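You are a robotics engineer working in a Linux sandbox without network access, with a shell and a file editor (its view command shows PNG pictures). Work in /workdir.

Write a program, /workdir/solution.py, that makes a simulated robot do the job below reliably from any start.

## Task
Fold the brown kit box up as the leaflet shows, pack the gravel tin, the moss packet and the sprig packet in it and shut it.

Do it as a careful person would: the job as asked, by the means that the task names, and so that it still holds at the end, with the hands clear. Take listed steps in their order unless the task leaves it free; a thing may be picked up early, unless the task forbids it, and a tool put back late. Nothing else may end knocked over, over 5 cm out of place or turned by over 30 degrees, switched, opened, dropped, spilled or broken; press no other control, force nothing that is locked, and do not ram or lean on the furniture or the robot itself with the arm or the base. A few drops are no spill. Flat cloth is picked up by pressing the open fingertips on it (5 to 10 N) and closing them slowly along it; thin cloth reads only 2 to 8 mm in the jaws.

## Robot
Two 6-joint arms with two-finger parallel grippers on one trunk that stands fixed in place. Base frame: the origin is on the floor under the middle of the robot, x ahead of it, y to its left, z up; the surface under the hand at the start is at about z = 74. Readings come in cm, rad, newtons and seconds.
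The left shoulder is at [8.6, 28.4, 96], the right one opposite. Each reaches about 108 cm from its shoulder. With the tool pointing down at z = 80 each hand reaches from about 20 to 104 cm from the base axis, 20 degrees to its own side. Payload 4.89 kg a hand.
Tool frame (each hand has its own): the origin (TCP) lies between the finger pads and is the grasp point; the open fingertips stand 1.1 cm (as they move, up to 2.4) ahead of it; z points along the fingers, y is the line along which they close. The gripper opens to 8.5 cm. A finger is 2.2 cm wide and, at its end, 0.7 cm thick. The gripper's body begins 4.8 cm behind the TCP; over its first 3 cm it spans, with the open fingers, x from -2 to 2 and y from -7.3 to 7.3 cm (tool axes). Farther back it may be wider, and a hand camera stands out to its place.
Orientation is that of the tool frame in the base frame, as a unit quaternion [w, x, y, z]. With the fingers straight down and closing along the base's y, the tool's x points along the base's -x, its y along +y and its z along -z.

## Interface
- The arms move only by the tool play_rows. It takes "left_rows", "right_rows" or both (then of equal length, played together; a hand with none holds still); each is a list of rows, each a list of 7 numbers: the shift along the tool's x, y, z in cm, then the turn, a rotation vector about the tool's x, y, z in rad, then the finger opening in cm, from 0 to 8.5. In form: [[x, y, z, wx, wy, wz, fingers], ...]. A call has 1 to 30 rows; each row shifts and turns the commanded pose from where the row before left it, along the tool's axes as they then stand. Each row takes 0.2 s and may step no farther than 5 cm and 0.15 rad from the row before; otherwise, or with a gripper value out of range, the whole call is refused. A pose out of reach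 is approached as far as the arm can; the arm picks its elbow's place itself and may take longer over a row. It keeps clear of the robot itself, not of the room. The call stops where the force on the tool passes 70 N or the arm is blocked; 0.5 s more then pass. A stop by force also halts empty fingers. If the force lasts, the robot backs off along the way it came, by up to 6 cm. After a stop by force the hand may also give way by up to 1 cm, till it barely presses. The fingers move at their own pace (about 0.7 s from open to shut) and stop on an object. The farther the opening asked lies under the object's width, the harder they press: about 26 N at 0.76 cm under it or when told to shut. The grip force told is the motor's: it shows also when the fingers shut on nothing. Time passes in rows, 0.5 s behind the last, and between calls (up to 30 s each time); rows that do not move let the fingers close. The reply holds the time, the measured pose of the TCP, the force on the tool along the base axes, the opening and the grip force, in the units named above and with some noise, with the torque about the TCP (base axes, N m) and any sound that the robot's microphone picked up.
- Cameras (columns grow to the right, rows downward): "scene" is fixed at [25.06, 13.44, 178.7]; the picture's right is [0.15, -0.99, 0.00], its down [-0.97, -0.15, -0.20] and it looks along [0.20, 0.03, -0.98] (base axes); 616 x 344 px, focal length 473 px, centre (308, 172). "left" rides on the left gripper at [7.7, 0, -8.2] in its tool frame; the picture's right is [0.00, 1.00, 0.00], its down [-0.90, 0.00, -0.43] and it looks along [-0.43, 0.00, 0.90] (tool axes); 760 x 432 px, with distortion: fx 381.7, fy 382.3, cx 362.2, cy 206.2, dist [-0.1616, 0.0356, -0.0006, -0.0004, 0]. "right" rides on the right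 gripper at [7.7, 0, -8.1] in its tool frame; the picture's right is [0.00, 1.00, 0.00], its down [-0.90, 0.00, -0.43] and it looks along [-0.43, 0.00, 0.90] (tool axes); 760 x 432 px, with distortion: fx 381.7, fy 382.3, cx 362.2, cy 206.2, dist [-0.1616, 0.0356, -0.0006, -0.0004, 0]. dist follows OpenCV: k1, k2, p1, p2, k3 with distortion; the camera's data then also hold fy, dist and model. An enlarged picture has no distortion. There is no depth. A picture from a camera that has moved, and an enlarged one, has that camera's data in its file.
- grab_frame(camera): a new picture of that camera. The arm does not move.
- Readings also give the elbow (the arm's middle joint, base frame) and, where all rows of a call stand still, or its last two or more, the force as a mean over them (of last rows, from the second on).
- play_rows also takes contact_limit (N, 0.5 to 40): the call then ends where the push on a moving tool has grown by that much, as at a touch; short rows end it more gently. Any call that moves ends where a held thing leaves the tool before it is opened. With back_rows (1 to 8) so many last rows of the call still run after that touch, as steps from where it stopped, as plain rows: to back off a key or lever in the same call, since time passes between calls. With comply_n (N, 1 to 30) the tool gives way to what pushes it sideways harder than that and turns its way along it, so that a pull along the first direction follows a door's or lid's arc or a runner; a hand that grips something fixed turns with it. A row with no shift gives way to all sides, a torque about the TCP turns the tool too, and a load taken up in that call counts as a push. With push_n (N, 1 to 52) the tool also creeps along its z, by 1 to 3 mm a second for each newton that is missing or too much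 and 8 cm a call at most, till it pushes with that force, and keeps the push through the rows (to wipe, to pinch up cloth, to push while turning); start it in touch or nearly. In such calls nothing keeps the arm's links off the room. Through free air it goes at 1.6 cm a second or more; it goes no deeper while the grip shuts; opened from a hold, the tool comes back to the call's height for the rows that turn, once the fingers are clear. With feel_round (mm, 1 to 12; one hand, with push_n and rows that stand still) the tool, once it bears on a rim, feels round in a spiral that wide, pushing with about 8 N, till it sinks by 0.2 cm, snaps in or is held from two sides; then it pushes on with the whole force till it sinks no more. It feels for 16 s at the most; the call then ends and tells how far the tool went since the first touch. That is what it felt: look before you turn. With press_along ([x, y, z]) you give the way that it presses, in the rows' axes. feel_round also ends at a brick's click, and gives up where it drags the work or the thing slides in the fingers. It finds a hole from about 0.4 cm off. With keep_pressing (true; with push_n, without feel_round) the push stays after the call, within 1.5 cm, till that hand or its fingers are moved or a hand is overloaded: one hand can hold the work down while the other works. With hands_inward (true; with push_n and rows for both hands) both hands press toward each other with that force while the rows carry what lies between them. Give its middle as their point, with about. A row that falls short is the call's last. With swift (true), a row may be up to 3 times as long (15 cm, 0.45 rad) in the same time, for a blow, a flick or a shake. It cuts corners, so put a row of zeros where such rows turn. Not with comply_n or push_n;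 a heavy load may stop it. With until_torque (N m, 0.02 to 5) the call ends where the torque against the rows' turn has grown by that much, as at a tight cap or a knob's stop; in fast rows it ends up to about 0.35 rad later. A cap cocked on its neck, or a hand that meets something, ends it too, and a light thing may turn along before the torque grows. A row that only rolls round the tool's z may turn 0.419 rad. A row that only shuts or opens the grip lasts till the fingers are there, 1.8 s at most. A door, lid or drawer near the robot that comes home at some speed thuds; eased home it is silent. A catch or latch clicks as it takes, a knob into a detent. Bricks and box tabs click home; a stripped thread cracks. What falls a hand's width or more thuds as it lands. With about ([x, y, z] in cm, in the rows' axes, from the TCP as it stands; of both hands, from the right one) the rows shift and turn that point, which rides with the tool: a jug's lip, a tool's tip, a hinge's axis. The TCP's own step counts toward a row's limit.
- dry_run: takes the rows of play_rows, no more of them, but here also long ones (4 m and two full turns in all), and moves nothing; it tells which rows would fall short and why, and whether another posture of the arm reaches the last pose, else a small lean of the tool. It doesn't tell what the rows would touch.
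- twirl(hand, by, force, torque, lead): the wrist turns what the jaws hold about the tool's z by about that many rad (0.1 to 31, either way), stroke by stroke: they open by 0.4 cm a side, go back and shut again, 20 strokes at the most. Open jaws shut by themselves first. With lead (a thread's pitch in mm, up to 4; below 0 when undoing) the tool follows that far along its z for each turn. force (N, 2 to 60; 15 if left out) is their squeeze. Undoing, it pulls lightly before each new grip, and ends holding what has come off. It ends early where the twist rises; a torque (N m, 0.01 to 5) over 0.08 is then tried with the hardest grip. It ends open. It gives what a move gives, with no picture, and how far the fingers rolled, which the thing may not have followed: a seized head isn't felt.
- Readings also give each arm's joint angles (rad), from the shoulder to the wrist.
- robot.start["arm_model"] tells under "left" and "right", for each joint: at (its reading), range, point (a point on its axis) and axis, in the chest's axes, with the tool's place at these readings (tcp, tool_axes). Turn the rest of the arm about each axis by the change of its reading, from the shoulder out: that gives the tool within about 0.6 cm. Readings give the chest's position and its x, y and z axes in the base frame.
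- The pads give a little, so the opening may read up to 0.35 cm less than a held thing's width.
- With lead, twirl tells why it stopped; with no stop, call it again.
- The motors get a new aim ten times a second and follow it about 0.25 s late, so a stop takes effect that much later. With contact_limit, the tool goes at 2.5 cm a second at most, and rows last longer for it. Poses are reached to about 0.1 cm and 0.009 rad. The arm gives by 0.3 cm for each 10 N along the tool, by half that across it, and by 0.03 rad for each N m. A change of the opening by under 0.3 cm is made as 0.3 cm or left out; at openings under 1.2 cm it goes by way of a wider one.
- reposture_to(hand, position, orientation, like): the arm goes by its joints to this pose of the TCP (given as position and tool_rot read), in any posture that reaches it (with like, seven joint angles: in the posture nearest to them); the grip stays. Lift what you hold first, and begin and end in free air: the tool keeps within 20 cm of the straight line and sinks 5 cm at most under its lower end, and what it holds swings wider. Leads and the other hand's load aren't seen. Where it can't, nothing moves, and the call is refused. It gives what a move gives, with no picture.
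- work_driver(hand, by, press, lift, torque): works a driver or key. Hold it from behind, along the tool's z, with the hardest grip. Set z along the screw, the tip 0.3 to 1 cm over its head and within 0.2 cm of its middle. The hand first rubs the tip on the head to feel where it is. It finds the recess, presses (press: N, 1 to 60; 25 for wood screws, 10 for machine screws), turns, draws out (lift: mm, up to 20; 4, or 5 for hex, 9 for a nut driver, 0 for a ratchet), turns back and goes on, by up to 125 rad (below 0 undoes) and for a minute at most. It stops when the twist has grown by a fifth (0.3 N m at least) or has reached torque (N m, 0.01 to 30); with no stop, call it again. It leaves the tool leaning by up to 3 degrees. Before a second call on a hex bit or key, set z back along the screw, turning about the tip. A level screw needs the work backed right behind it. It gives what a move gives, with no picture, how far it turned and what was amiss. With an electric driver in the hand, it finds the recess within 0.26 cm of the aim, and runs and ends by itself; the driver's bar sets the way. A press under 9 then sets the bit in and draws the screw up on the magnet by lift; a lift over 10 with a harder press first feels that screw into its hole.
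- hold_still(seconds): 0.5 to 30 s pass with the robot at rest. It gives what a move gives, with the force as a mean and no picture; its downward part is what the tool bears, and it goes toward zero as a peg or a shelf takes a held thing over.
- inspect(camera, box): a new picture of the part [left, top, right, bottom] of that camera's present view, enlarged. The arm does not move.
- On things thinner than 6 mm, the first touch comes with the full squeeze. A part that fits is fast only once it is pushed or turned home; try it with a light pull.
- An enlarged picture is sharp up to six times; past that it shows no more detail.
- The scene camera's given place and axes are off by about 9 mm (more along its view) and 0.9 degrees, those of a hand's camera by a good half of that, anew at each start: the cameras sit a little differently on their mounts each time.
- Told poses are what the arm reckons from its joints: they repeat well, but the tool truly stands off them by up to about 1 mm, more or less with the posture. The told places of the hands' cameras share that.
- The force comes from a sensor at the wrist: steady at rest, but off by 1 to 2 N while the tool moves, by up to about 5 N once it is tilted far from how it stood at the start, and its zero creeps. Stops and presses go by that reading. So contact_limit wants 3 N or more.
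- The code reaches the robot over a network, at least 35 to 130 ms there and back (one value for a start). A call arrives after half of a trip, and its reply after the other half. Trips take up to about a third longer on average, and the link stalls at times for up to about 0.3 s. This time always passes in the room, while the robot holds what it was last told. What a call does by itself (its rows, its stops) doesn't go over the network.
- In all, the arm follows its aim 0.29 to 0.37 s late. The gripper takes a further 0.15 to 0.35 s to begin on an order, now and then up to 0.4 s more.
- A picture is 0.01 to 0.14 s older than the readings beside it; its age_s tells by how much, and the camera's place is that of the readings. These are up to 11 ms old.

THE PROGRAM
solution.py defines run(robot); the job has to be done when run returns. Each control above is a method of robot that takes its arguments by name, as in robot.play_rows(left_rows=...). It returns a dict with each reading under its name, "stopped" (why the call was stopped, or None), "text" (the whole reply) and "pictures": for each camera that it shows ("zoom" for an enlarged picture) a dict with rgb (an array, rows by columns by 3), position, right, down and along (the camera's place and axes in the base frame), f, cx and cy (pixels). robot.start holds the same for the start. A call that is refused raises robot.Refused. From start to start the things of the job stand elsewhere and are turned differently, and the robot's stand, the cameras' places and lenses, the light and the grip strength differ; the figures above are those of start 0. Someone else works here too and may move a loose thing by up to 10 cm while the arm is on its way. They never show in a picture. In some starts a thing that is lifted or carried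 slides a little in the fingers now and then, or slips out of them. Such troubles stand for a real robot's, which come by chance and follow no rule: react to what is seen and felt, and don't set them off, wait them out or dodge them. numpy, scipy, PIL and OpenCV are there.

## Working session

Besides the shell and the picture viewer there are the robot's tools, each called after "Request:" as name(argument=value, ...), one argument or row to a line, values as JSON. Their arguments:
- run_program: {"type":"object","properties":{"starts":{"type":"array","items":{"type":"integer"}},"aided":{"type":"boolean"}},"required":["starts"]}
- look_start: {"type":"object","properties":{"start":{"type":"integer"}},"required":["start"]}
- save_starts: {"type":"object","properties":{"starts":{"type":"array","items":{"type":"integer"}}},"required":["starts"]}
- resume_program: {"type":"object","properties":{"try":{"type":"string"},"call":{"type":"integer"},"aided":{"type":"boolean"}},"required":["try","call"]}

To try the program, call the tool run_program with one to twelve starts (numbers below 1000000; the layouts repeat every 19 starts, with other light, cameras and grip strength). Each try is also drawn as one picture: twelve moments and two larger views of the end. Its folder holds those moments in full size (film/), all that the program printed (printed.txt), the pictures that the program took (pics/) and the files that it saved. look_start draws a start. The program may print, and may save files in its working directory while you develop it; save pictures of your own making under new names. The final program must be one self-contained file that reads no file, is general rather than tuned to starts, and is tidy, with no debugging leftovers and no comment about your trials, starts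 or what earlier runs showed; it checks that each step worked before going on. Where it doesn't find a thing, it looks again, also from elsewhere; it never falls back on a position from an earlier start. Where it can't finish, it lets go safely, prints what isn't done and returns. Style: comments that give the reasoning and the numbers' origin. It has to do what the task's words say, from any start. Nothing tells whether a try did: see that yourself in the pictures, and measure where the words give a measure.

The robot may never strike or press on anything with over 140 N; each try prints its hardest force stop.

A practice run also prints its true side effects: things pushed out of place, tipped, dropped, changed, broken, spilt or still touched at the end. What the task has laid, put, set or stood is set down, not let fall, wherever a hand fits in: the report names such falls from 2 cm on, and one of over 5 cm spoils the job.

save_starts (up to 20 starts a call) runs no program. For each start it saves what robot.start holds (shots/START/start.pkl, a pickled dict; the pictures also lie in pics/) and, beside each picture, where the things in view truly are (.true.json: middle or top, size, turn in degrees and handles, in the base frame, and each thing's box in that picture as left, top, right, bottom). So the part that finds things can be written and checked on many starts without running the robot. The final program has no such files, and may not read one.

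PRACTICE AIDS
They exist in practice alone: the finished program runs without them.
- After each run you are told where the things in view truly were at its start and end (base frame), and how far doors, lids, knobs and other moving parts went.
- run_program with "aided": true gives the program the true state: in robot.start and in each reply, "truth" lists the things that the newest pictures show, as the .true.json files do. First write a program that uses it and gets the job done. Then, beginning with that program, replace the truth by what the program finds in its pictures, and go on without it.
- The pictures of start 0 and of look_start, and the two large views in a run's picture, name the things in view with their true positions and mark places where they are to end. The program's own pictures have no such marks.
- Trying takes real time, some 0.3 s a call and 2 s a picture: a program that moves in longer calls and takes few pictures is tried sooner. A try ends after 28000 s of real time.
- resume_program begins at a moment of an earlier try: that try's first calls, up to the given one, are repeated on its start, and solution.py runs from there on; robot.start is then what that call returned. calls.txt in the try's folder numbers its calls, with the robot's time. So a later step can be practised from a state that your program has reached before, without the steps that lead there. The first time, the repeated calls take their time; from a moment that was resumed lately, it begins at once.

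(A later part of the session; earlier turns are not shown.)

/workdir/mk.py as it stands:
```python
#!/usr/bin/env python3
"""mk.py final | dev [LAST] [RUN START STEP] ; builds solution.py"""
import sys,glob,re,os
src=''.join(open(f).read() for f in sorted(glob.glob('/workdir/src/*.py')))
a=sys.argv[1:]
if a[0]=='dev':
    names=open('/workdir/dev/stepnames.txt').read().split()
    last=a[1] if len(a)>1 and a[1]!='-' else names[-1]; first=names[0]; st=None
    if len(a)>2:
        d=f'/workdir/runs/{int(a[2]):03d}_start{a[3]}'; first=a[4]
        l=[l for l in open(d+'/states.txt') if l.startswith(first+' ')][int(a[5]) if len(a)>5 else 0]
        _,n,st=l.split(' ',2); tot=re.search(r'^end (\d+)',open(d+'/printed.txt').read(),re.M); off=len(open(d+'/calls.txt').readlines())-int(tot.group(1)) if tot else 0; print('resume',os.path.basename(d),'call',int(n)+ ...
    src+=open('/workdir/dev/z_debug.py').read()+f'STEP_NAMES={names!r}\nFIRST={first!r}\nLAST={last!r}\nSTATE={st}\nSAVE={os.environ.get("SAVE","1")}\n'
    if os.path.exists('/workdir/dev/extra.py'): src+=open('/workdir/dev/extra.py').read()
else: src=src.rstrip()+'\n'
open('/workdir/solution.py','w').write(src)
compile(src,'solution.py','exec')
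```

```bash
cd /workdir; sed -n 420,770p src/f_job.py
```

```text
            return [self.rocked(point - 0.1 * Z, rotation, vec(0, HALF_Y, 0.05), -a) for a in angles]

        def lifting(angles):
            # The floor's front edge lies on the finger's flank at first, later on its tip.
            return [self.tip(vec(-3, HALF_Y, 0) + turn(X, -a)
                             @ (0, -17.4, -np.interp(a, (20, 35, 50, 90), (2.6, 1.85, 1.25, 0.6))),
                             lifter, 0) for a in angles]

        self.overview()
        aside = self.tip((-3, -36, 16), lifter, 0)
        arms.travel(right=aside)
        self.pinch("left", point, rotation, CARD)
        arms.go("left", rocking(range(0, 21, 5)), step=0.5)
        arms.go("right", self.tip((-3, -14, 5), lifter, 0))
        arms.go("right", [self.tip((-3, y, 1.1), lifter, 0) for y in (-11.5, -9)] + lifting([20]),
                step=1)
        arms.move(left=rocking(range(20, 93, 4)), right=lifting(range(20, 93, 4)), step=1.5)
        arms.wait(6)
        arms.go("right", [self.tip((-3, -12, 22), lifter, 0), aside])
        arms.go("left", rocking(range(90, -1, -5)), step=0.5)
        self.unpinch("left")
        self.scene.folds.update({"back wall": 30, "lid": 0})
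        self.overview(["back wall", "lid"])
        if self.scene.folds["back wall"] < 17:
            raise Trouble("the back wall has not kept its crease")

    def in_box(self, name):
        return name in self.scene.items and np.abs(
            self.scene.box.from_base(self.scene.item_outline(name))[:, :2]).max() < HALF_Y

    def sighted(self, name, x, y, height):
        pose = Frame(0, 0, 0, self.scene.table_z).tip((x, y, height), tool(-X), 8.5)
        self.arms.travel(right=pose._replace(position=pose.position + too_close("right", pose)))
        return name in self.scene.find_items(self.views("right"))

    def look_closely(self, name):
        """Look from right above the item's last place, then from aside, out of the glare."""
        for dx, dy, height in ((0, 0, 14), (-4, -7, 18), (-6, 0, 28), (0, 0, 14)):
            before = self.scene.items[name]
            if self.sighted(name, before.x + dx, before.y + dy, height) and np.linalg.norm(
                    self.scene.items[name].origin - before.origin) < 3:
                return True
        return False

    def look_for(self, name):
        """Look where the item was seen last, and then all over the table."""
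        if name in self.scene.items and self.look_closely(name):
            return
        for x, y in ((45, 0), (45, -25), (65, -25), (65, 0), (45, 22), (30, -12), (32, 22)):
            if self.sighted(name, x, y, 40) and self.look_closely(name):
                return
        raise Trouble(f"the {name} is nowhere to be seen")

    def best_grip(self, name, shift=(0, 0)):
        """The freest grip across an item, were it moved by `shift`: clearance, frame, opening."""
        scene, item, (length, width) = self.scene, self.scene.items[name], ITEMS[name][:2]
        grips = []
        for yaw in (0, 30, -30, 60, -60, 90) if length == width else [item.yaw]:
            for opening in (width + 2.5, width + 1.3):
                frame = Frame(item.x + shift[0], item.y + shift[1], yaw, scene.table_z)
                # The fingers' backs, and the links that stand out 3.5 cm over their tips.
                hand = [(x, sign * (opening / 2 + y), z) for x in (-1.3, 0, 1.3) for sign in (1, -1)
                        for y, z in ((0, 0.8), (0.6, 0.8), (1.25, 1.4), (1.65, 4.3), (2.05, 4.3))]
                grips.append((min(scene.clearance(frame.to_base(hand), name), 0.5), frame, opening))
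        return max(grips, key=lambda grip: grip[0])

    def nudge(self, name):
        """Draw an item clear of its neighbours with the fingertips on its top."""
        arms, scene, item = self.arms, self.scene, self.scene.items[name]
        low, high = scene.near_edge + 6, scene.far_limit - 6

        def merit(shift):
            way = [scene.item_outline(name) + part * shift for part in (0.3, 0.6, 1)]
            if (not min(low, item.x) <= item.x + shift[0] <= max(high, item.x)
                    or scene.clearance(np.concatenate(way), name) < -0.1):
                return -9
            return self.best_grip(name, shift)[0]

        shift = max((length * vec(cos(a), sin(a), 0) for length in (2, 4, 6)
                     for a in range(0, 360, 30)), key=merit)
        rotation = tool(shift / np.linalg.norm(shift) * (-1 if shift[0] > 0 else 1))
        table, top = Frame(item.x, item.y, 0, scene.table_z), 0.5 * shift / np.linalg.norm(shift)
        arms.travel(right=table.tip(top + 9 * Z, rotation, 0))
        arms.go("right", table.tip(top + 1.5 * Z, rotation, 0), step=0.3, touch=4)
        # The pads creep over it by a fifth of their way.
        arms.shift("right", -0.15 * Z)
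        arms.shift("right", 1.2 * shift, step=0.4, touch=12)
        arms.shift("right", 9 * Z)

    def pack_item(self, name):
        arms, spot = self.arms, ITEMS[name].spot
        _, frame, opening = self.best_grip(name)
        # Close to the robot, the wrist leans away from its own arm.
        shift = too_close("right", frame.tip((0, 0, 0.8), tool(-X), opening)) @ frame.rotation
        rotation = tool(-X, *np.degrees(shift[:2] / 26))
        floor = CARD * self.in_box(name)
        arms.travel(right=frame.tip((0, 0, 8), rotation, opening))
        if arms.go("right", frame.tip((0, 0, floor + 0.8), rotation, opening), step=0.5, touch=5):
            raise Trouble(f"a finger has landed on something beside the {name}")
        arms.grip("right", 0)
        width = arms.width("right")
        # The pads' give takes up to 0.35 cm off the reading. The three items differ by more.
        if not -0.45 < width - ITEMS[name].width < 0.3:
            raise Trouble(f"the {name} is not between the fingers")

        def carry(frame, points, **options):
            poses = [frame.tip(point, rotation, width)._replace(opening=0) for point in points]
            arms.go("right", poses, carrying=True, **options)
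            if arms.width("right") < width - 0.5:
                raise Trouble(f"the {name} has slipped from the fingers")

        # It is carried low, just over the other items, and raised only to cross the wall.
        carry(frame, [(0, 0, floor + 0.8)])
        x, y, _ = self.fingertips("right")
        way = [(x, y, 4), (spot[0], -17, 4), (spot[0], -17, 8)] if y < -17 else [(x, y, 8)]
        carry(self.scene.box, way + [(*spot, 8), (*spot, 4)], step=3)
        carry(self.scene.box, [(*spot, 0.6 + CARD)], step=0.4, touch=4)
        self.set_down.add(name)
        self.scene.items[name] = Frame(*self.scene.box.to_base((*spot, 0))[:2], self.scene.box.yaw,
                                       self.scene.table_z)
        arms.grip("right", min(width + 1.1, 8.5))
        arms.shift("right", 9 * Z)

    def pack(self):
        """The item with the most room for the fingers goes first.

        One that has merely fallen into the box goes before all: it is taken up and laid properly.
        """
        attempts = dict.fromkeys(ITEMS, 0)

        def urgency(name):
            clearance = self.best_grip(name)[0] if name in self.scene.items else -9
            return 20 * self.in_box(name) + clearance - attempts[name]

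        while True:
            waiting = [name for name in ITEMS if not self.in_box(name)
                       or name not in self.set_down and attempts[name] < 5]
            if not waiting:
                return
            name = max(waiting, key=urgency)
            attempts[name] += 1
            if attempts[name] > 6:
                raise Trouble(f"the {name} does not get into the box")
            self.set_down.discard(name)
            self.overview()
            self.look_for(name)
            try:
                if self.best_grip(name)[0] < 0 and attempts[name] % 2 or attempts[name] == 4:
                    self.nudge(name)
                    self.look_for(name)
                self.pack_item(name)
            except self.arms.hitches as trouble:
                print(f"Trying again: {trouble}")
                self.let_go()
            self.look_for(name)

    def draw_tray_over(self):
        """To where the items lay, so that the left arm reaches round the lid."""
        self.place = self.work_place(-8)
        self.overview()
        if self.scene.box.gap(self.place) > 2:
            self.bring_to_place()

    def fold_wings_and_flap(self):
        """Step 8, with the lid laid on the table for it.

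        The wings must stand square to pass inside the side walls. The flap is left at about 63
        degrees: it then springs against the front wall and keeps the lid shut.
        """
        self.arms.travel(left=self.tip((0, 46, 22), tool(Y), 8.5))
        self.hold_down("right", (0, 19.5), -25, 50, 5)
        self.scene.folds.update({"back wall": 0, "lid": 0})
        self.look_from_back()
        fold = partial(self.crease, "left", (0, FLAP_HINGE), Y, FLAP_END - FLAP_HINGE, tool(-X),
                       110, opening=3)
        self.fold_until("flap", 45, 62, fold, self.look_from_back)
        self.scene.folds["flap"] = 62  # from behind, its outline is the same at 115 degrees
        for side, sx in SIDES.items():
            fold = partial(self.crease, "left", (sx * WING_HINGE, 28), sx * X,
                           WING_END - WING_HINGE, tool(Y), 160)
            self.fold_until(f"{side} wing", 75, 92, fold, self.look_from_back)
        self.arms.ease_off("right", 12 * Z)

    def behind(self, hinge, reach, angle):
        """The left hand's shut fingers on the outside of a panel that stands at `angle`."""
        pusher = tool(Y, 0, 45)
        along, outer = vec(0, cos(angle), sin(angle)), vec(0, sin(angle), -cos(angle))
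        corners = np.outer((1.1, -1.1), pusher[:, 0])
        return self.tip(hinge + touching(corners, along, outer, reach), pusher, 0)

    def stand_lid_up(self):
        """Tip the tray forward to get a finger under the lid's end, and lead the lid up."""
        arms, pusher, point = self.arms, tool(Y, 0, 45), vec(0, WALL_MIDDLE, 2.4)

        def tipped(angles):
            return [self.rocked(point, tool(-X), vec(0, -HALF_Y - CARD / 2, 0), a) for a in angles]

        def under_end(angles):
            return [self.tip(BACK_CREASE + 23.75 * vec(0, cos(a), sin(a)) + pusher @ (1.1, 0, 2.5),
                             pusher, 0) for a in angles]

        self.pinch("right", point, tool(-X), 3 * CARD)
        arms.travel(left=self.tip((0, 40, 10), pusher, 0))
        arms.go("left", self.tip((0, 37, 2), pusher, 0))
        arms.go("right", tipped(range(2, 13, 2)), step=0.5)
        arms.go("left", under_end([9]), step=1)
        arms.move(left=under_end((10, 14, 18)), right=tipped((8, 4, 0)), step=1)
        arms.go("left", under_end(range(22, 47, 4))
                + [self.behind(BACK_CREASE, 21, a) for a in range(50, 96, 5)], step=2)
        arms.go("left", [self.behind(LID_CREASE, reach, 98) for reach in (14, 12, 10)], step=1.5)
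        self.unpinch("right", 5)

    def lean_lid_over(self):
        """Bend the lid's own crease to 65 degrees, while the right hand holds the front wall.

        The fingers' slanted ends come down on the wall's outer edge, and so also bar its way.
        """
        arms, holder = self.arms, tool(-Y, 0, -40)
        arms.go("right", [self.tip((0, y, z), holder, 6) for y, z in ((-12, 8), (-10, 6.8))])
        if not arms.go("right", self.tip((0, -10, 4.5), holder, 6), step=0.15, touch=3):
            raise Trouble("the front wall is not felt where it is seen")
        arms.press("right", 10)
        if self.fingertips("right")[2] < RIM - 1:
            raise Trouble("the fingers have slid off the front wall")
        arms.go("left", [self.behind(LID_CREASE, 10, a) for a in range(100, 141, 5)], step=1.5)
        arms.wait(3)
        arms.ease_off("right", 0.6 * Z)
        arms.go("right", self.tip((0, -22, 14), holder, 6))
        arms.go("left", [self.behind(LID_CREASE, reach, a)
                         for a, reach in ((145, 9.3), (150, 8.6), (155, 8))], step=1.5)
        self.scene.folds.update({"back wall": 90, "lid": 64})
        self.look_from_front()

    def tuck_flap(self):
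        """The right hand straddles the lid's front corner, which it bends in and leads down."""
        arms, backstop = self.arms, tool(Y, 0, 30)

        def astride(gape, out, hinge_y):
            along, outer = vec(0, -cos(gape), sin(gape)), vec(0, sin(gape), cos(gape))
            reach = FLAP_HINGE - LID_HINGE + out - 7 * cos(22)
            return self.tip(vec(0, hinge_y, LID_CREASE[2]) + reach * along + CARD / 2 * outer,
                            tool(-X, 0, gape - 22), 7, 1)

        arms.go("right", [self.tip((0, -16, 22), tool(-X), 7), astride(40, 3, HALF_Y)])
        arms.go("right", [astride(gape, 3, HALF_Y) for gape in (35, 30, 24)], step=1.5)
        arms.go("left", [self.tip((0, 7, 14), tool(Y, 0, 45), 0)]
                + [self.tip(point, backstop, 8.5) for point in ((0, 16, 12), (0, 14, 1))])
        arms.go("left", self.tip((0, 11.15, 1), backstop, 8.5), step=1)
        arms.go("right", [astride(24, out, 10.35) for out in (1.5, 0.5, -0.5)]
                + [astride(gape, -0.5, 10.35) for gape in (20, 16, 13, 10)], step=0.5)
        arms.go("right", [astride(gape, 2.5, 10.65) for gape in (10, 6, 3, 0, -1)], step=0.5)
        arms.wait(3)
        arms.shift("right", 10 * Z)
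        arms.go("left", [self.tip((0, 15, 3), backstop, 8.5), self.tip((0, 30, 20), backstop, 8.5)])

    def lid_gape(self):
        self.overview(["back wall", "lid"])
        return 180 - self.scene.folds["back wall"] - self.scene.folds["lid"]

    def shut(self):
        """Step 9."""
        folds, gape = self.scene.folds, self.lid_gape()
        if gape > 140:
            self.stand_lid_up()
        elif gape > 12:
            self.arms.travel(left=self.tip((0, 32, 18), tool(Y, 0, 45), 0),
                             right=self.tip((0, -22, 14), tool(-Y, 0, -40), 0))
        if gape > 12:
            self.lean_lid_over()
            self.tuck_flap()
            folds.update({"back wall": 88, "lid": 92, "flap": 75})
            gape = self.lid_gape()
        if gape < 12:
            self.press_wall_top()
            gape = self.lid_gape()
        if gape > 4 or folds["back wall"] < 80:
            raise Trouble("the lid stands open")

    # ---- carrying on after trouble

    def let_go(self):
        """Set down what hangs in the fingers, open them and draw both hands back and up."""
        arms, hitches = self.arms, self.arms.hitches
        arms.wait(1)  # fingers that have lost their load take that long to shut
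        for hand in ("right", "left"):
            height = arms.fingertips(hand)[2] - self.scene.table_z
            with suppress(*hitches):
                if arms.width(hand) > arms.aim[hand].opening + 1.5 and height > 1.5:
                    arms.shift(hand, (1 - height) * Z, step=0.4, touch=4)
            if height < 24:
                with suppress(*hitches):
                    arms.grip(hand, min(max(arms.width(hand) + 1.5, 3), 8.5))
                    arms.ease_off(hand, -8 * arms.aim[hand].rotation[:, 2])
                with suppress(*hitches):
                    arms.shift(hand, max(0, self.scene.table_z + 26 - arms.fingertips(hand)[2]) * Z)

    def find_box_again(self):
        """After trouble the box may have moved and its loose panels may stand otherwise."""
        if self.scene.folds.get("front wall", 0) < 80:
            loose, angles = ("front wall", "wall top", "inner wall"), [(5, 0, 0), (50, 45, 55)]
        else:
            loose, angles = ("back wall", "lid"), [(0, 0), (25, 0), (75, 50), (88, 92)]
        try:
            self.overview(loose)
        except Trouble:
            self.scan_table([dict(zip(loose, shape)) for shape in angles])
            self.overview(loose)
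        if self.scene.box.gap(self.place) > 5:
            self.bring_to_place()

    def work(self, steps):
        """Each step has four attempts."""
        for index, step in enumerate(steps):
            for attempt in range(4):
                try:
                    if attempt and self.place is not None:
                        self.find_box_again()
                    step()
                    break
                except self.arms.hitches as trouble:
                    print(f"Trouble in {step.__name__}: {trouble}")
                    self.let_go()
            else:
                print("Not done:", ", ".join(left.__name__ for left in steps[index:]))
                return
        print("The box is folded, packed and shut.")


def touching(corners, along, outer, reach):
    """Where fingertips must be, from a hinge, to touch a panel `reach` cm along its outer face.

    `corners` are the fingers' corners as seen from the tips. The contact passes smoothly from
    one corner to the next as the panel turns.
    """
    depth = -corners @ outer
    weights = np.exp(4 * (depth - depth.max()))
    contact = weights @ corners / weights.sum()
    return (reach - contact @ along) * along + (CARD / 2 + depth.max()) * outer


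def run(robot):
    job = Job(robot)
    job.work([job.survey, job.square_up, job.calibrate, job.raise_sides, job.fold_front_ears,
              job.fold_back_ears, job.roll_front_wall, job.raise_back_wall, job.pack,
              job.draw_tray_over, job.fold_wings_and_flap, job.shut])
```

```bash
cd /workdir; cat src/c_shapes.py src/d_eyes.py src/e_scene.py
```

```text
# ---------------------------------------------------------------- shapes

# Measures of the kit's blank, in the box frame. The hinges lie in the middle of the card.
CARD = 0.3
HALF_X, HALF_Y = 9.15, 9.65  # the floor
WALL = 5.3
EAR_HINGE = 9.35
FRONT_END = -20.9  # the tips of the inner wall's tabs
LID_HINGE, FLAP_HINGE, FLAP_END = 14.95, 33.25, 37.7
WING_HINGE, WING_END = 8.67, 13.25
RIM = WALL + CARD  # the walls' tops over the table
WALL_MIDDLE = -9.32  # the rolled front wall is three layers thick
BACK_CREASE, LID_CREASE = vec(0, HALF_Y, CARD / 2), vec(0, HALF_Y, CARD / 2 + WALL)  # box shut
SIDES = {"far": 1, "near": -1}
ENDS = {"front": -1, "back": 1}

Panel = namedtuple("Panel", "parent hinge outward outline")


def mirrored(*half):
    return [(sign * x, y) for x, y in half for sign in (1, -1)]


def list_panels():
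    """The panels, each after the one it hangs on; all outlines are convex."""
    panels = {
        "floor": Panel(None, (0, 0), Y, mirrored((HALF_X, -HALF_Y), (HALF_X, HALF_Y))),
        "front wall": Panel("floor", (0, -HALF_Y), -Y, mirrored((9.15, -HALF_Y), (9.15, -14.96))),
        "wall top": Panel("front wall", (0, -14.96), -Y, mirrored((8.9, -14.96), (8.9, -15.63))),
        "inner wall": Panel("wall top", (0, -15.63), -Y, mirrored((8.9, -15.63), (8.6, -20.6))),
        "back wall": Panel("floor", (0, HALF_Y), Y, mirrored((9.15, HALF_Y), (9.15, LID_HINGE))),
        "lid": Panel("back wall", (0, LID_HINGE), Y,
                     mirrored((WING_HINGE, LID_HINGE), (WING_HINGE, FLAP_HINGE))),
        "flap": Panel("lid", (0, FLAP_HINGE), Y, mirrored((8.2, FLAP_HINGE), (7.2, FLAP_END))),
    }
    top = HALF_X + WALL
    wing = [(WING_HINGE, 15.6), (10.3, 16.15), (11.5, 17.35), (12.5, 18.9), (WING_END, 20.7),
            (WING_END, 30.95), (WING_HINGE, 32.8)]
    ear = [(9.4, EAR_HINGE), (14.3, EAR_HINGE), (14.3, 13.4), (13.3, 15.25), (9.4, 15.25)]
    for side, sx in SIDES.items():
        panels[f"{side} side"] = Panel("floor", (sx * HALF_X, 0), sx * X, [
            (sx * x, sy * EAR_HINGE) for x in (HALF_X, top) for sy in (1, -1)])
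        for end, sy in ENDS.items():
            panels[f"{side} {end} ear"] = Panel(f"{side} side", (0, sy * EAR_HINGE), sy * Y,
                                                [(sx * x, sy * y) for x, y in ear])
        panels[f"{side} tab"] = Panel("inner wall", (0, -20.6), -Y, [
            (sx * x, y) for x in (3.4, 6.8) for y in (-20.6, FRONT_END)])
        panels[f"{side} wing"] = Panel("lid", (sx * WING_HINGE, 0), sx * X,
                                       [(sx * x, y) for x, y in wing])
    return panels


PANELS = list_panels()


def prism(outline, height):
    return np.array([(x, y, z) for z in (0, height) for x, y in outline], float)


def box_solids(folds):
    """The corners of every panel in the box frame, with the creases bent by `folds`."""
    placed, solids = {None: (np.eye(3), np.zeros(3))}, []
    for name, panel in PANELS.items():
        rotation, offset = placed[panel.parent]
        if folds.get(name):
            hinge = vec(*panel.hinge, CARD / 2)
            bend = turn(np.cross(panel.outward, Z), folds[name])
            rotation, offset = rotation @ bend, offset + rotation @ (hinge - bend @ hinge)
        placed[name] = rotation, offset
        solids.append(prism(panel.outline, CARD) @ rotation.T + offset)
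    return solids


# The things to pack: length along their own x, width, colour, and where they go in the box.
Item = namedtuple("Item", "length width colour spot")
ITEM_HEIGHT = 2.0
ITEMS = {
    "moss packet": Item(7.5, 4.5, "green", (-3.2, -2.8)),
    "sprig packet": Item(8.5, 4.0, "pink", (0.0, 4.0)),
    "gravel tin": Item(5.3, 5.3, "white", (4.4, -2.8)),
}


def item_solid(name):
    length, width = ITEMS[name][:2]
    if length == width:
        outline = [(width / 2 * cos(a), width / 2 * sin(a)) for a in range(0, 360, 20)]
    else:
        outline = mirrored((length / 2, -width / 2), (length / 2, width / 2))
    return prism(outline, ITEM_HEIGHT)


# ---------------------------------------------------------------- eyes

class View:
    """One picture of a hand's camera, freed of distortion and sorted into colours.

    Colours are told apart by log(R/G) and log(B/G), which shade leaves alone, and are taken
    relative to the teal table top, which cancels the camera's colour cast.
    """

    SIZE = (960, 560)  # holds the whole picture once its barrel distortion is undone
    CARD_EDGE = 0.28  # half the way from the table's colour to the card's

    def __init__(self, picture, hand, mounts):
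        self.hand, self.mounts = hand, mounts
        self.told_position = vec(*picture["position"])
        self.told_axes = np.column_stack([picture[key] for key in ("right", "down", "along")])
        self.focal, self.centre = picture["f"], np.array(self.SIZE) / 2
        lens = vec([picture["f"], 0, picture["cx"]],
                   [0, picture.get("fy", picture["f"]), picture["cy"]], [0, 0, 1])
        pinhole = vec([self.focal, 0, self.centre[0]], [0, self.focal, self.centre[1]], [0, 0, 1])
        maps = cv2.initUndistortRectifyMap(lens, vec(*picture.get("dist", [0] * 5)), None,
                                           pinhole, self.SIZE, cv2.CV_32FC1)
        smooth = cv2.GaussianBlur(np.asarray(picture["rgb"], np.float32), (0, 0), 0.9)
        red, green, blue = np.moveaxis(cv2.remap(smooth, *maps, cv2.INTER_LINEAR) + 4, 2, 0)
        u, v = np.log(red / green), np.log(blue / green)
        lit = green > 28
        table = lit & (u < -0.17) & (np.abs(v + 0.06) < 0.2)
        table_u, table_v, table_green = ([np.median(part[table]) for part in (u, v, green)]
                                         if table.sum() > 2000 else (-0.35, -0.06, 150))
        u, v = u - table_u, v - table_v
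        self.off_table = np.hypot(u, v).astype(np.float32)
        # Typical (u, v): card (0.53, -0.25), the moss packet (0.1, -0.8), the sprig packet
        # (0.56, 0.27), the tin's white lid (0.38, -0.05). Glare fades the packets toward white.
        card = lit & (u > 0.36) & (u < 0.8) & (v < -0.15) & (v > -0.55)
        moss = lit & (u < 0.3) & (v < -0.25)
        sprig = (green > 0.35 * table_green) & (u > 0.36) & (u < 0.9) & (v > 0.14)
        pale = (green > 0.7 * table_green) & (u > 0.23) & (u < 0.52) & (v > -0.3) & (v < 0.2)
        self.colour = {"table": lit & (self.off_table < 0.2), "card": card, "green": moss,
                       "pink": sprig, "white": pale & ~(card | moss | sprig)}

    def camera(self):
        """Where the camera truly is: its told pose, put right by the error of its mount."""
        mount = self.mounts[self.hand]
        return (self.told_position + self.told_axes @ mount[:3],
                self.told_axes @ turn(mount[3:], 1))

    def project(self, points):
        """Pixels of points in the base frame; NaN for those beside or behind the camera."""
        position, axes = self.camera()
        local = (points - position) @ axes
        depth = np.where(local[..., 2:] > 1, local[..., 2:], np.nan)
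        return self.centre + self.focal * local[..., :2] / depth

    def on_level(self, pixels, height):
        position, axes = self.camera()
        rays = np.insert((pixels - self.centre) / self.focal, 2, 1, axis=-1) @ axes.T
        return position + rays * (height - position[2]) / rays[..., 2:]

    @staticmethod
    def sample(image, pixels):
        pixels = np.nan_to_num(pixels, nan=-9).astype(np.float32)
        return cv2.remap(image.astype(np.float32), pixels, None, cv2.INTER_LINEAR)

    def hulls(self, solids):
        """All corners' pixels, and for each solid the indices of those round its outline."""
        pixels = self.project(np.concatenate(solids))
        hulls, first = [], 0
        for solid in solids:
            own = pixels[first:first + len(solid)].astype(np.float32)
            if not np.isnan(own).any():
                hulls.append(first + cv2.convexHull(own, returnPoints=False).ravel())
            first += len(solid)
        return pixels, hulls

    def cover(self, solids):
        pixels, hulls = self.hulls(solids)
        mask = np.zeros(self.SIZE[::-1], np.uint8)
        for hull in hulls:
            cv2.fillConvexPoly(mask, np.int32(16 * pixels[hull]), 1, shift=4)
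        return mask

    def count(self, cover, **weights):
        """The pixels of each named colour within `cover`, weighted and summed."""
        return sum(weight * cv2.countNonZero(cover & self.colour[colour].view(np.uint8))
                   for colour, weight in weights.items())

    def card_edges(self, solids, reach):
        """Pair the model's outline with the card's edge against the table, `reach` px around.

        Gives the two corners of each piece of outline and the edge's pixel. An edge against
        anything else, such as a finger or the floor, is left out.
        """
        pixels, hulls = self.hulls(solids)
        pieces = [(a, b, part) for hull in hulls for a, b in zip(hull, np.roll(hull, -1))
                  for length in [min(np.linalg.norm(pixels[b] - pixels[a]), 2000)]
                  for part in np.arange(3, length - 2, 6) / length]
        if not pieces:
            return np.zeros(0, int), np.zeros(0, int), np.zeros((0, 2))
        a, b, part = map(np.array, zip(*pieces))
        along = pixels[b] - pixels[a]
        points = pixels[a] + part[:, None] * along
        outward = along[:, ::-1] * (1, -1) / np.linalg.norm(along, axis=1, keepdims=True)

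        def across(image, offsets):
            return self.sample(image, points[:, None] + offsets[:, None] * outward[:, None])

        offsets = np.arange(-reach, reach + 1.0)
        level = across(self.off_table, offsets) - self.CARD_EDGE
        crossing = ((level[:, :-1] > 0) & (level[:, 1:] <= 0)
                    & (across(self.colour["card"], offsets[:-1] - 2.5) > 0.5)
                    & (across(self.colour["table"], offsets[1:] + 2.5) > 0.5))
        nearest = np.where(crossing, np.abs(offsets[:-1] + 0.5), np.inf).argmin(axis=1)
        in_the_open = across(self.cover(solids), vec(2, 5)).max(axis=1) < 0.5
        found = np.flatnonzero(crossing.any(axis=1) & in_the_open)
        inner, outer = level[found, nearest[found]], level[found, nearest[found] + 1]
        offset = offsets[nearest[found]] + inner / (inner - outer)
        return a[found], b[found], points[found] + offset[:, None] * outward[found]

    def misses(self, solids, edges):
        """How many pixels each edge lies outside its piece of the outline."""
        a, b, seen = edges
        pixels = self.project(np.concatenate(solids))
        along, to_edge = pixels[b] - pixels[a], seen - pixels[a]
        return np.nan_to_num((to_edge[:, 0] * along[:, 1] - to_edge[:, 1] * along[:, 0])
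                             / np.linalg.norm(along, axis=1))

    def patches(self, colour, height, least, most):
        """The middles of the patches of a colour that cover `least` to `most` cm2."""
        mask = cv2.morphologyEx(self.colour[colour].view(np.uint8), cv2.MORPH_CLOSE,
                                np.ones((5, 5)))
        for contour in cv2.findContours(mask, cv2.RETR_LIST, cv2.CHAIN_APPROX_SIMPLE)[0]:
            outline = self.on_level(contour[:, 0].astype(float), height)[:, :2]
            moments = cv2.moments(outline.astype(np.float32))
            if least < moments["m00"] < most:
                yield moments["m10"] / moments["m00"], moments["m01"] / moments["m00"]


def climb(score, guess, strides, halvings=4):
    """Step each value up and down while `score` grows, then halve the strides."""
    best, top = vec(*guess), score(guess)
    for halving in range(halvings):
        steps = [sign * step / 2**halving for step in np.diag(strides) if step.any()
                 for sign in (1, -1)]
        for _ in range(12):
            before = top
            for step in steps:
                value = score(best + step)
                if value > top:
                    best, top = best + step, value
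            if top == before:
                break
    return best, top


def overlap(views, solids, **weights):
    """The weighted pixels inside the model's outline, less those that show the table."""
    return sum(view.count(view.cover(solids), table=-1, **weights) for view in views)


def fit_edges(views, solids_of, guess, spread, reaches=(12, 6, 3, 3)):
    """Least squares of the outline's misses, with `spread` as the guess's uncertainty.

    Gives the values, their standard errors and each view's misses.
    """
    values = guess
    for reach in reaches:
        solids = solids_of(values)
        edges = [view.card_edges(solids, reach) for view in views]

        def misses(values):
            solids = solids_of(values)
            return [view.misses(solids, found) for view, found in zip(views, edges)]

        fit = least_squares(lambda values: np.concatenate([*misses(values),
                                                           (values - guess) / spread]),
                            values, x_scale=spread, loss="cauchy", f_scale=reach / 3, max_nfev=12)
        values = fit.x
    errors = np.sqrt(np.diag(np.linalg.pinv(fit.jac.T @ fit.jac + np.diag(0.1 / spread**2))))
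    return values, errors, misses(values)


class Scene:
    """What is known of the table: the box's pose and creases, the items, the room there is."""

    def __init__(self):
        self.mounts = {hand: np.zeros(6) for hand in HANDS}  # shift in cm, turn in degrees
        self.table_z = 74.0  # as the robot's data sheet has it, until a finger has felt it
        self.box = None
        self.folds = {}
        self.items = {}
        self.near_edge = self.far_limit = None

    def solids(self, values, creases=()):
        """The box at the pose values[:3], with the rest as the angles of `creases`."""
        frame = Frame(*values[:3], self.table_z)
        return [frame.to_base(solid)
                for solid in box_solids({**self.folds, **dict(zip(creases, values[3:]))})]

    def search_box(self, views, shapes=({},)):
        """Try the box at every heading on each large patch of card, folded in each of `shapes`."""
        def score(values):
            return overlap(views, self.solids(values), card=1)

        patches = [patch for view in views for patch in view.patches("card", self.table_z, 150, 3000)]
        if not patches:
            raise Trouble("no brown card in sight")
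        found = []
        for shape in shapes:
            self.folds.update(shape)
            middle = np.concatenate(box_solids(self.folds))[:, 1].mean()
            starts = [(x + middle * sin(yaw), y - middle * cos(yaw), yaw)
                      for x, y in patches for yaw in range(-180, 180, 30)]
            starts.sort(key=score, reverse=True)
            if self.box is not None:
                starts.insert(0, (self.box.x, self.box.y, self.box.yaw))
            found += [(*climb(score, start, (4, 4, 8)), shape) for start in starts[:6]]
        pose, _, shape = max(found, key=lambda entry: entry[1])
        self.box = Frame(*pose, self.table_z)
        self.folds.update(shape)

    def misfit(self, views, solids):
        """Table seen inside the outline, and card 6 to 25 px outside it, per card inside it."""
        card = table = stray = 0
        for view in views:
            cover = view.cover(solids)
            near, far = (cv2.dilate(cover, np.ones((size, size))) for size in (13, 51))
            card += view.count(cover, card=1)
            table += view.count(cover, table=1)
            stray += view.count(far - near, card=1)
        return max(table, stray) / max(card, 1)

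    def fit_box(self, views, creases=()):
        """Measure the box's pose, and the angles of `creases`; gives how far it has moved."""
        def solids_of(values):
            return self.solids(values, creases)

        expected = vec(self.box.x, self.box.y, self.box.yaw,
                       *(self.folds.get(name, 0) for name in creases))

        def score(values):
            # A panel hidden within the outline stays at the angle that is expected of it.
            return (overlap(views, solids_of(values), card=1)
                    - 2 * np.abs(values - expected)[3:].sum())

        guess = expected
        for index in range(3, len(guess)):
            guess = max([guess] + [np.where(np.arange(len(guess)) == index, angle, guess)
                                   for angle in range(0, 121, 15)], key=score)
        guess, _ = climb(score, guess, (2, 2, 4) + (12,) * len(creases), halvings=3)
        values, errors, misses = fit_edges(views, solids_of, guess,
                                           vec(3, 3, 5, *[4] * len(creases)))
        close = np.abs(np.concatenate(misses)) < 2
        if (close.sum() < 25 or errors[:2].max() > 0.15 or errors[2] > 0.5
                or self.misfit(views, solids_of(values)) > 0.07):
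            raise Trouble("the box is not seen where and as it should be")
        before, self.box = self.box, Frame(*values[:3], self.table_z)
        self.folds.update(zip(creases, values[3:]))
        return self.box.gap(before)

    def calibrate(self, views):
        """Fit both cameras' mounts, which are told only to about 0.5 cm and 0.5 degrees.

        Only the true mounts let all the views agree on one pose of the blank.
        """
        def solids_of(values):
            self.mounts.update(zip(HANDS, values[3:].reshape(2, 6)))
            return self.solids(values)

        guess = vec(self.box.x, self.box.y, self.box.yaw, *np.zeros(12))
        values, _, misses = fit_edges(views, solids_of, guess, vec(3, 3, 5, *[0.5] * 12),
                                      reaches=(30, 20, 12, 6, 3, 3))
        if any(np.count_nonzero(np.abs(part) < 2) < 15 for part in misses):
            solids_of(guess)
            raise Trouble("the views of the blank disagree")
        self.box = Frame(*values[:3], self.table_z)

    def item_solids(self, name, values, margin=1.0):
        frame = Frame(*values, self.table_z)
        return [frame.to_base(item_solid(name) * (margin, margin, 1))]

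    def find_item(self, views, name):
        """Find an item by its colour and outline; tells whether it is in sight."""
        length, width, colour, _ = ITEMS[name]
        own = {"white": 1, colour: 1}
        # Its own colour round it counts double against it. That rules out the corners and scraps
        # of the leaflet, which is as white as the tin.
        around = {"table": 1, "card": 1, "green": 1, "pink": 1, colour: -2}

        def score(values):
            return overlap(views, self.item_solids(name, values), card=-1, **own)

        def clearness(values):
            """In the best view, the lesser of the right colours' shares inside and round it."""
            shares = [0]
            for view in views:
                inside = view.cover(self.item_solids(name, values))
                ring = view.cover(self.item_solids(name, values, 1.5)) & (1 - inside)
                area = cv2.countNonZero(inside)
                if area > 400 and ring.any() and view.count(inside, **{colour: 1}) > 0.1 * area:
                    shares.append(min(view.count(inside, **own) / area,
                                      view.count(ring, **around) / cv2.countNonZero(ring)))
            return max(shares)

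        starts = [(x, y, yaw) for view in views
                  for x, y in view.patches(colour, self.table_z + ITEM_HEIGHT, 3, 80)
                  for yaw in ((0,) if length == width else (0, 45, 90, 135))]
        starts.sort(key=clearness, reverse=True)
        found = [climb(score, start, (1, 1, 0 if length == width else 16), halvings=5)[0]
                 for start in starts[:3]]
        best = max(found, key=clearness, default=None)
        if best is None or clearness(best) < 0.6:
            return False
        self.items[name] = Frame(best[0], best[1], (best[2] + 90) % 180 - 90, self.table_z)
        for view in views:  # so that the glare on a packet is not taken for the tin
            view.colour["white"] &= view.cover([self.item_outline(name)]) == 0
        return True

    def find_items(self, views):
        return [name for name in ITEMS if self.find_item(views, name)]

    def item_outline(self, name):
        return self.items[name].to_base(item_solid(name))

    def clearance(self, points, name):
        """The least level distance of `points` from the box and the items other than `name`."""
        solids = (self.solids((self.box.x, self.box.y, self.box.yaw))[1:]
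                  + [self.item_outline(other) for other in self.items if other != name])
        return min((-cv2.pointPolygonTest(outline, point[:2], True) for solid in solids
                    for outline in [cv2.convexHull(np.float32(solid[:, :2]))]
                    for point in points if point[2] < solid[:, 2].max()), default=np.inf)

    def measure_room(self, views):
        """The table's near edge, and the least x at which something stands behind the blank."""
        xs, ys = np.arange(5, 75, 0.5), np.arange(-20, 62.0)
        grid = np.stack(np.broadcast_arrays(xs, ys[:, None], self.table_z), axis=-1)
        known = (self.solids((self.box.x, self.box.y, self.box.yaw))
                 + [self.item_outline(name) for name in self.items])
        table = free = False
        for view in views:
            pixels = view.project(grid)
            # The margin takes in the error of the cameras' mounts, about 1 cm on the table.
            things = cv2.dilate(view.cover(known), np.ones((17, 17)))
            table = table | (view.sample(view.colour["table"], pixels) > 0.5)
            free = free | table | (view.sample(things, pixels) > 0.5)
        self.near_edge = np.percentile(xs[table.argmax(axis=1)], 25)
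        blocked = cv2.erode(np.uint8(~free), np.ones((3, 3))).astype(bool) & (xs > self.box.x)
        blocked[:, -1] = True
        self.far_limit = xs[blocked.argmax(axis=1)].min() - 0.5
```

```bash
cd /workdir; cat dev/z_debug.py dev/xp.sh dev/lg.sh dev/stepnames.txt; ls runs | tail -20
```

```text
# ================= development only
import pickle, time as _time
np.set_printoptions(precision=2, suppress=True, linewidth=220)
_PIV={'back wall':(0,9.65),'front wall':(0,-9.65),'left side':(-9.15,0),'right side':(9.15,0)}
_SH={'left side':'NS','right side':'FS','left front ear':'NFE','right front ear':'FFE','left back ear':'NBE','right back ear':'FBE','front wall':'FW','wall top':'WT','inner wall':'IW','back wall':'BW','lid':'LID','left lid wing':'NW','right lid wing':'FWG','lid flap':'FL'}
_TN={'near side':'left side','far side':'right side','near front ear':'left front ear','far front ear':'right front ear','near back ear':'left back ear','far back ear':'right back ear','near wing':'left lid wing','far wing':'right lid wing','flap':'lid flap'}
class Spy:
    def __init__(s,robot):
        s.r=robot; s.start=robot.start; s.Refused=robot.Refused; s.n=0; s.T={}; s.log=open('log.txt','w'); s.job=None; s.last={}; s.see(robot.start); s.ang={}; s.t=0
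    def see(s,r):
        t=r.get('truth')
        if t is None: return
        if isinstance(t,dict): t=t['things']
        s.T={x['name'].replace('brown kit box ',''):x for x in t}; s.last.update(s.T)
    def true_box(s):
        T=s.T
        if 'brown kit box' not in T: return None
        A=[(0,0)];B=[T['brown kit box']['centre'][:2]]
        for n in _PIV:
            if n in T: A.append(_PIV[n]);B.append(T[n]['pivot'][:2])
        A=np.array(A,float);B=np.array(B,float); a=A-A.mean(0); b=B-B.mean(0)
        ang=np.arctan2((a[:,0]*b[:,1]-a[:,1]*b[:,0]).sum(),(a*b).sum()) if len(A)>2 else np.radians(T['brown kit box']['yaw'])
        R=np.array([[np.cos(ang),-np.sin(ang)],[np.sin(ang),np.cos(ang)]])
        return np.r_[B.mean(0)-R@A.mean(0),np.degrees(ang)]
    def changes(s,full=False):
        o=''
        for k,v in _SH.items():
            if k in s.last:
                a=s.last[k]['now']
                if (full and abs(a)>1) or abs(a-s.ang.get(k,0))>=1: o+=f' {v}={a:.0f}'; s.ang[k]=a
        return o
    def __getattr__(s,name):
        f=getattr(s.r,name)
        def call(**kw):
            r=f(**kw); s.n+=1; s.see(r); s.t=r.get('time_s',s.t)
            if name!='grab_frame' and s.job:
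                o=f'{s.n:4d} {s.t:5.0f} {name[:4]}'
                box=s.job.scene.box or Frame(0,0,0,74); old=s.job.arms.reply; s.job.arms.reply=r
                for h in HANDS:
                    if h+'_rows' in kw: o+=f" {h[0]}{box.from_base(s.job.arms.fingertips(h))} w{r[h+'_grip_width']:.2f} F{np.round(np.array(r[h+'_wrist_force'])@box.rotation).astype(int)}"
                s.job.arms.reply=old
                o+=s.changes(); tb=s.true_box()
                if tb is not None:
                    d=tb-(box.x,box.y,box.yaw)
                    if np.abs(d*(1,1,.3)).max()>0.25: o+=f' off{d}'
                    if s.T['brown kit box']['tilt']: o+=f" tilt{s.T['brown kit box']['tilt']}"
                if r.get('stopped'): o+=' STOP '+(r['stopped'][:70] if 'as was asked' not in r['stopped'] else 'touch')
                o+=''.join(' '+l for l in r['text'].splitlines() if l.startswith('heard'))
                print(o,file=s.log,flush=True)
            return r
        return call
def instrument(job,spy):
    spy.job=job; S=job.scene; k=[0]
    def say(*a):
        print(*a,file=spy.log,flush=True)
    pic=job.arms.picture; recent={}
    def picture(hand):
        p=pic(hand); recent[hand]=p; return p
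    job.arms.picture=picture
    vw=job.views
    def views(*hands):
        vs=vw(*hands)
        for v in vs: v.raw=recent[v.hand]
        return vs
    job.views=views
    def wrap(name):
        f=getattr(S,name)
        def g(views,*a,**kw):
            k[0]+=1; st=state(job); err=None
            try: return f(views,*a,**kw)
            except Trouble as e: err=e; raise
            finally:
                if SAVE or err: pickle.dump(dict(fn=name,args=a,state=st,pics=[(v.hand,v.raw) for v in views],truth=dict(spy.last),tb=spy.true_box()),open(f'f{k[0]:03d}_{name}.pkl','wb'))
                o=f'   #{k[0]} {name}'; tb=spy.true_box(); b=S.box
                if name=='find_item':
                    it=S.items.get(a[0]); t=spy.last.get(a[0]); o+=f' {a[0]} '+(f'{vec(it.x,it.y,it.yaw)}' if it else 'none')
                    if it and t: o+=f" err {vec(it.x-t['centre'][0],it.y-t['centre'][1],(it.yaw-t['yaw']+90)%180-90)}"
                elif name=='measure_room': o+=f' edge {S.near_edge} far {S.far_limit} leaflet {spy.last.get("leaflet",{}).get("centre")} {spy.last.get("leaflet",{}).get("yaw")}'
                elif b:
                    o+=f' {vec(b.x,b.y,b.yaw)} z{S.table_z:.2f}'+(f' err {vec(b.x,b.y,b.yaw)-tb}' if tb is not None else '')
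                    for c in (a[0] if a and name=='fit_box' else ()): o+=f" {c}={S.folds.get(c,0):.0f}/{spy.last.get(_TN.get(c,c),{}).get('now')}"
                    if name=='calibrate': o+=f' {S.mounts}'
                say(o,err or '')
        setattr(S,name,g)
    for n in('search_box','fit_box','calibrate','find_item','measure_room'): wrap(n)
    def step(name):
        f=getattr(job,name)
        def g(*a,**kw):
            say(f'== {name} call {spy.n}'+spy.changes(True))
            print(name,spy.n,repr(state(job)),file=open('states.txt','a'))
            try: return f(*a,**kw)
            except Trouble as e: say('!! trouble in',name,':',e); raise
        g.__name__=name; setattr(job,name,g)
    for n in STEP_NAMES: step(n)
def state(job):
    S=job.scene; fr=lambda b:b and [float(b.x),float(b.y),float(b.yaw),float(b.table_z)]
    return dict(mounts={h:[float(x) for x in m] for h,m in S.mounts.items()},table_z=float(S.table_z),box=fr(S.box),folds={k:float(v) for k,v in S.folds.items()},items={k:fr(v) for k,v in S.items.items()},near_edge=S.near_edge and float(S.near_edge),far_limit=S.far_limit and float(S.far_limit),set_down=sorted(job.set_down),place=fr(job.place),openings={h:float(job.arms.aim[h].opening) for h in HANDS})
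def restore(S,st):
    S.mounts.update({h:vec(*m) for h,m in st['mounts'].items()}); S.table_z=st['table_z']; S.box=st['box'] and Frame(*st['box']); S.folds=dict(st['folds']); S.items={k:Frame(*v) for k,v in st['items'].items()}; S.near_edge=st['near_edge']; S.far_limit=st['far_limit']
def run(robot):
    t0=_time.time(); spy=Spy(robot); job=Job(spy); instrument(job,spy)
    names=STEP_NAMES[STEP_NAMES.index(FIRST):STEP_NAMES.index(LAST)+1]
    if STATE:
        restore(job.scene,STATE); job.set_down=set(STATE.get('set_down',())); job.place=STATE.get('place') and Frame(*STATE['place']) or job.scene.box
        for h in HANDS: job.arms.aim[h]=job.arms.aim[h]._replace(opening=STATE['openings'][h])
    try:
        if hasattr(job,'work'): job.work([getattr(job,n) for n in names])
        else:
            for n in names: getattr(job,n)()
    except Trouble as e: print('TROUBLE',e)
    print('end',spy.n,'calls',f'{spy.t:.0f} s sim, {_time.time()-t0:.0f} s real',spy.changes(True))
#!/bin/bash
# xp.sh RUN START STEP : builds an experiment from stdin (body of exp(job,A,S,spy)), with the state saved at STEP
{ cat <<'P'
def run(robot):
    spy=Spy(robot); job=Job(spy); instrument(job,spy); restore(job.scene,STATE); A=job.arms; S=job.scene
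    def opening(**k):
        for h,w in k.items(): A.aim[h]=A.aim[h]._replace(opening=w)
    def truebox():
        spy.grab_frame(camera='scene'); A.wait(); S.box=Frame(*spy.true_box(),S.table_z)
    try:
P
sed 's/^/        /'
cat <<'P'
    except Trouble as e: print('TROUBLE',e)
    print('end',spy.n,spy.changes(True))
P
} > /workdir/dev/extra.py
cd /workdir; ./mk.py dev - $1 $2 $3 ${4:-0}; rm dev/extra.py
#!/bin/bash
# lg.sh RUN START [pattern]: vision and step lines
for s in ${2//,/ }; do echo "--- $s"; grep -E "${3:-^(==|!!|   #)|STOP [^t]|heard}" /workdir/runs/$(printf %03d $1)_start$s/log.txt | cut -c1-${W:-200}; done
survey square_up calibrate raise_sides fold_front_ears fold_back_ears roll_front_wall raise_back_wall pack draw_tray_over fold_wings_and_flap shut
073_start3
073_start4
073_start5
074_start3
075_start3
076_start3
077_start3
078_start10
078_start11
078_start12
078_start6
078_start7
078_start8
079_start13
079_start14
079_start15
079_start16
079_start17
079_start18
079_start9
```

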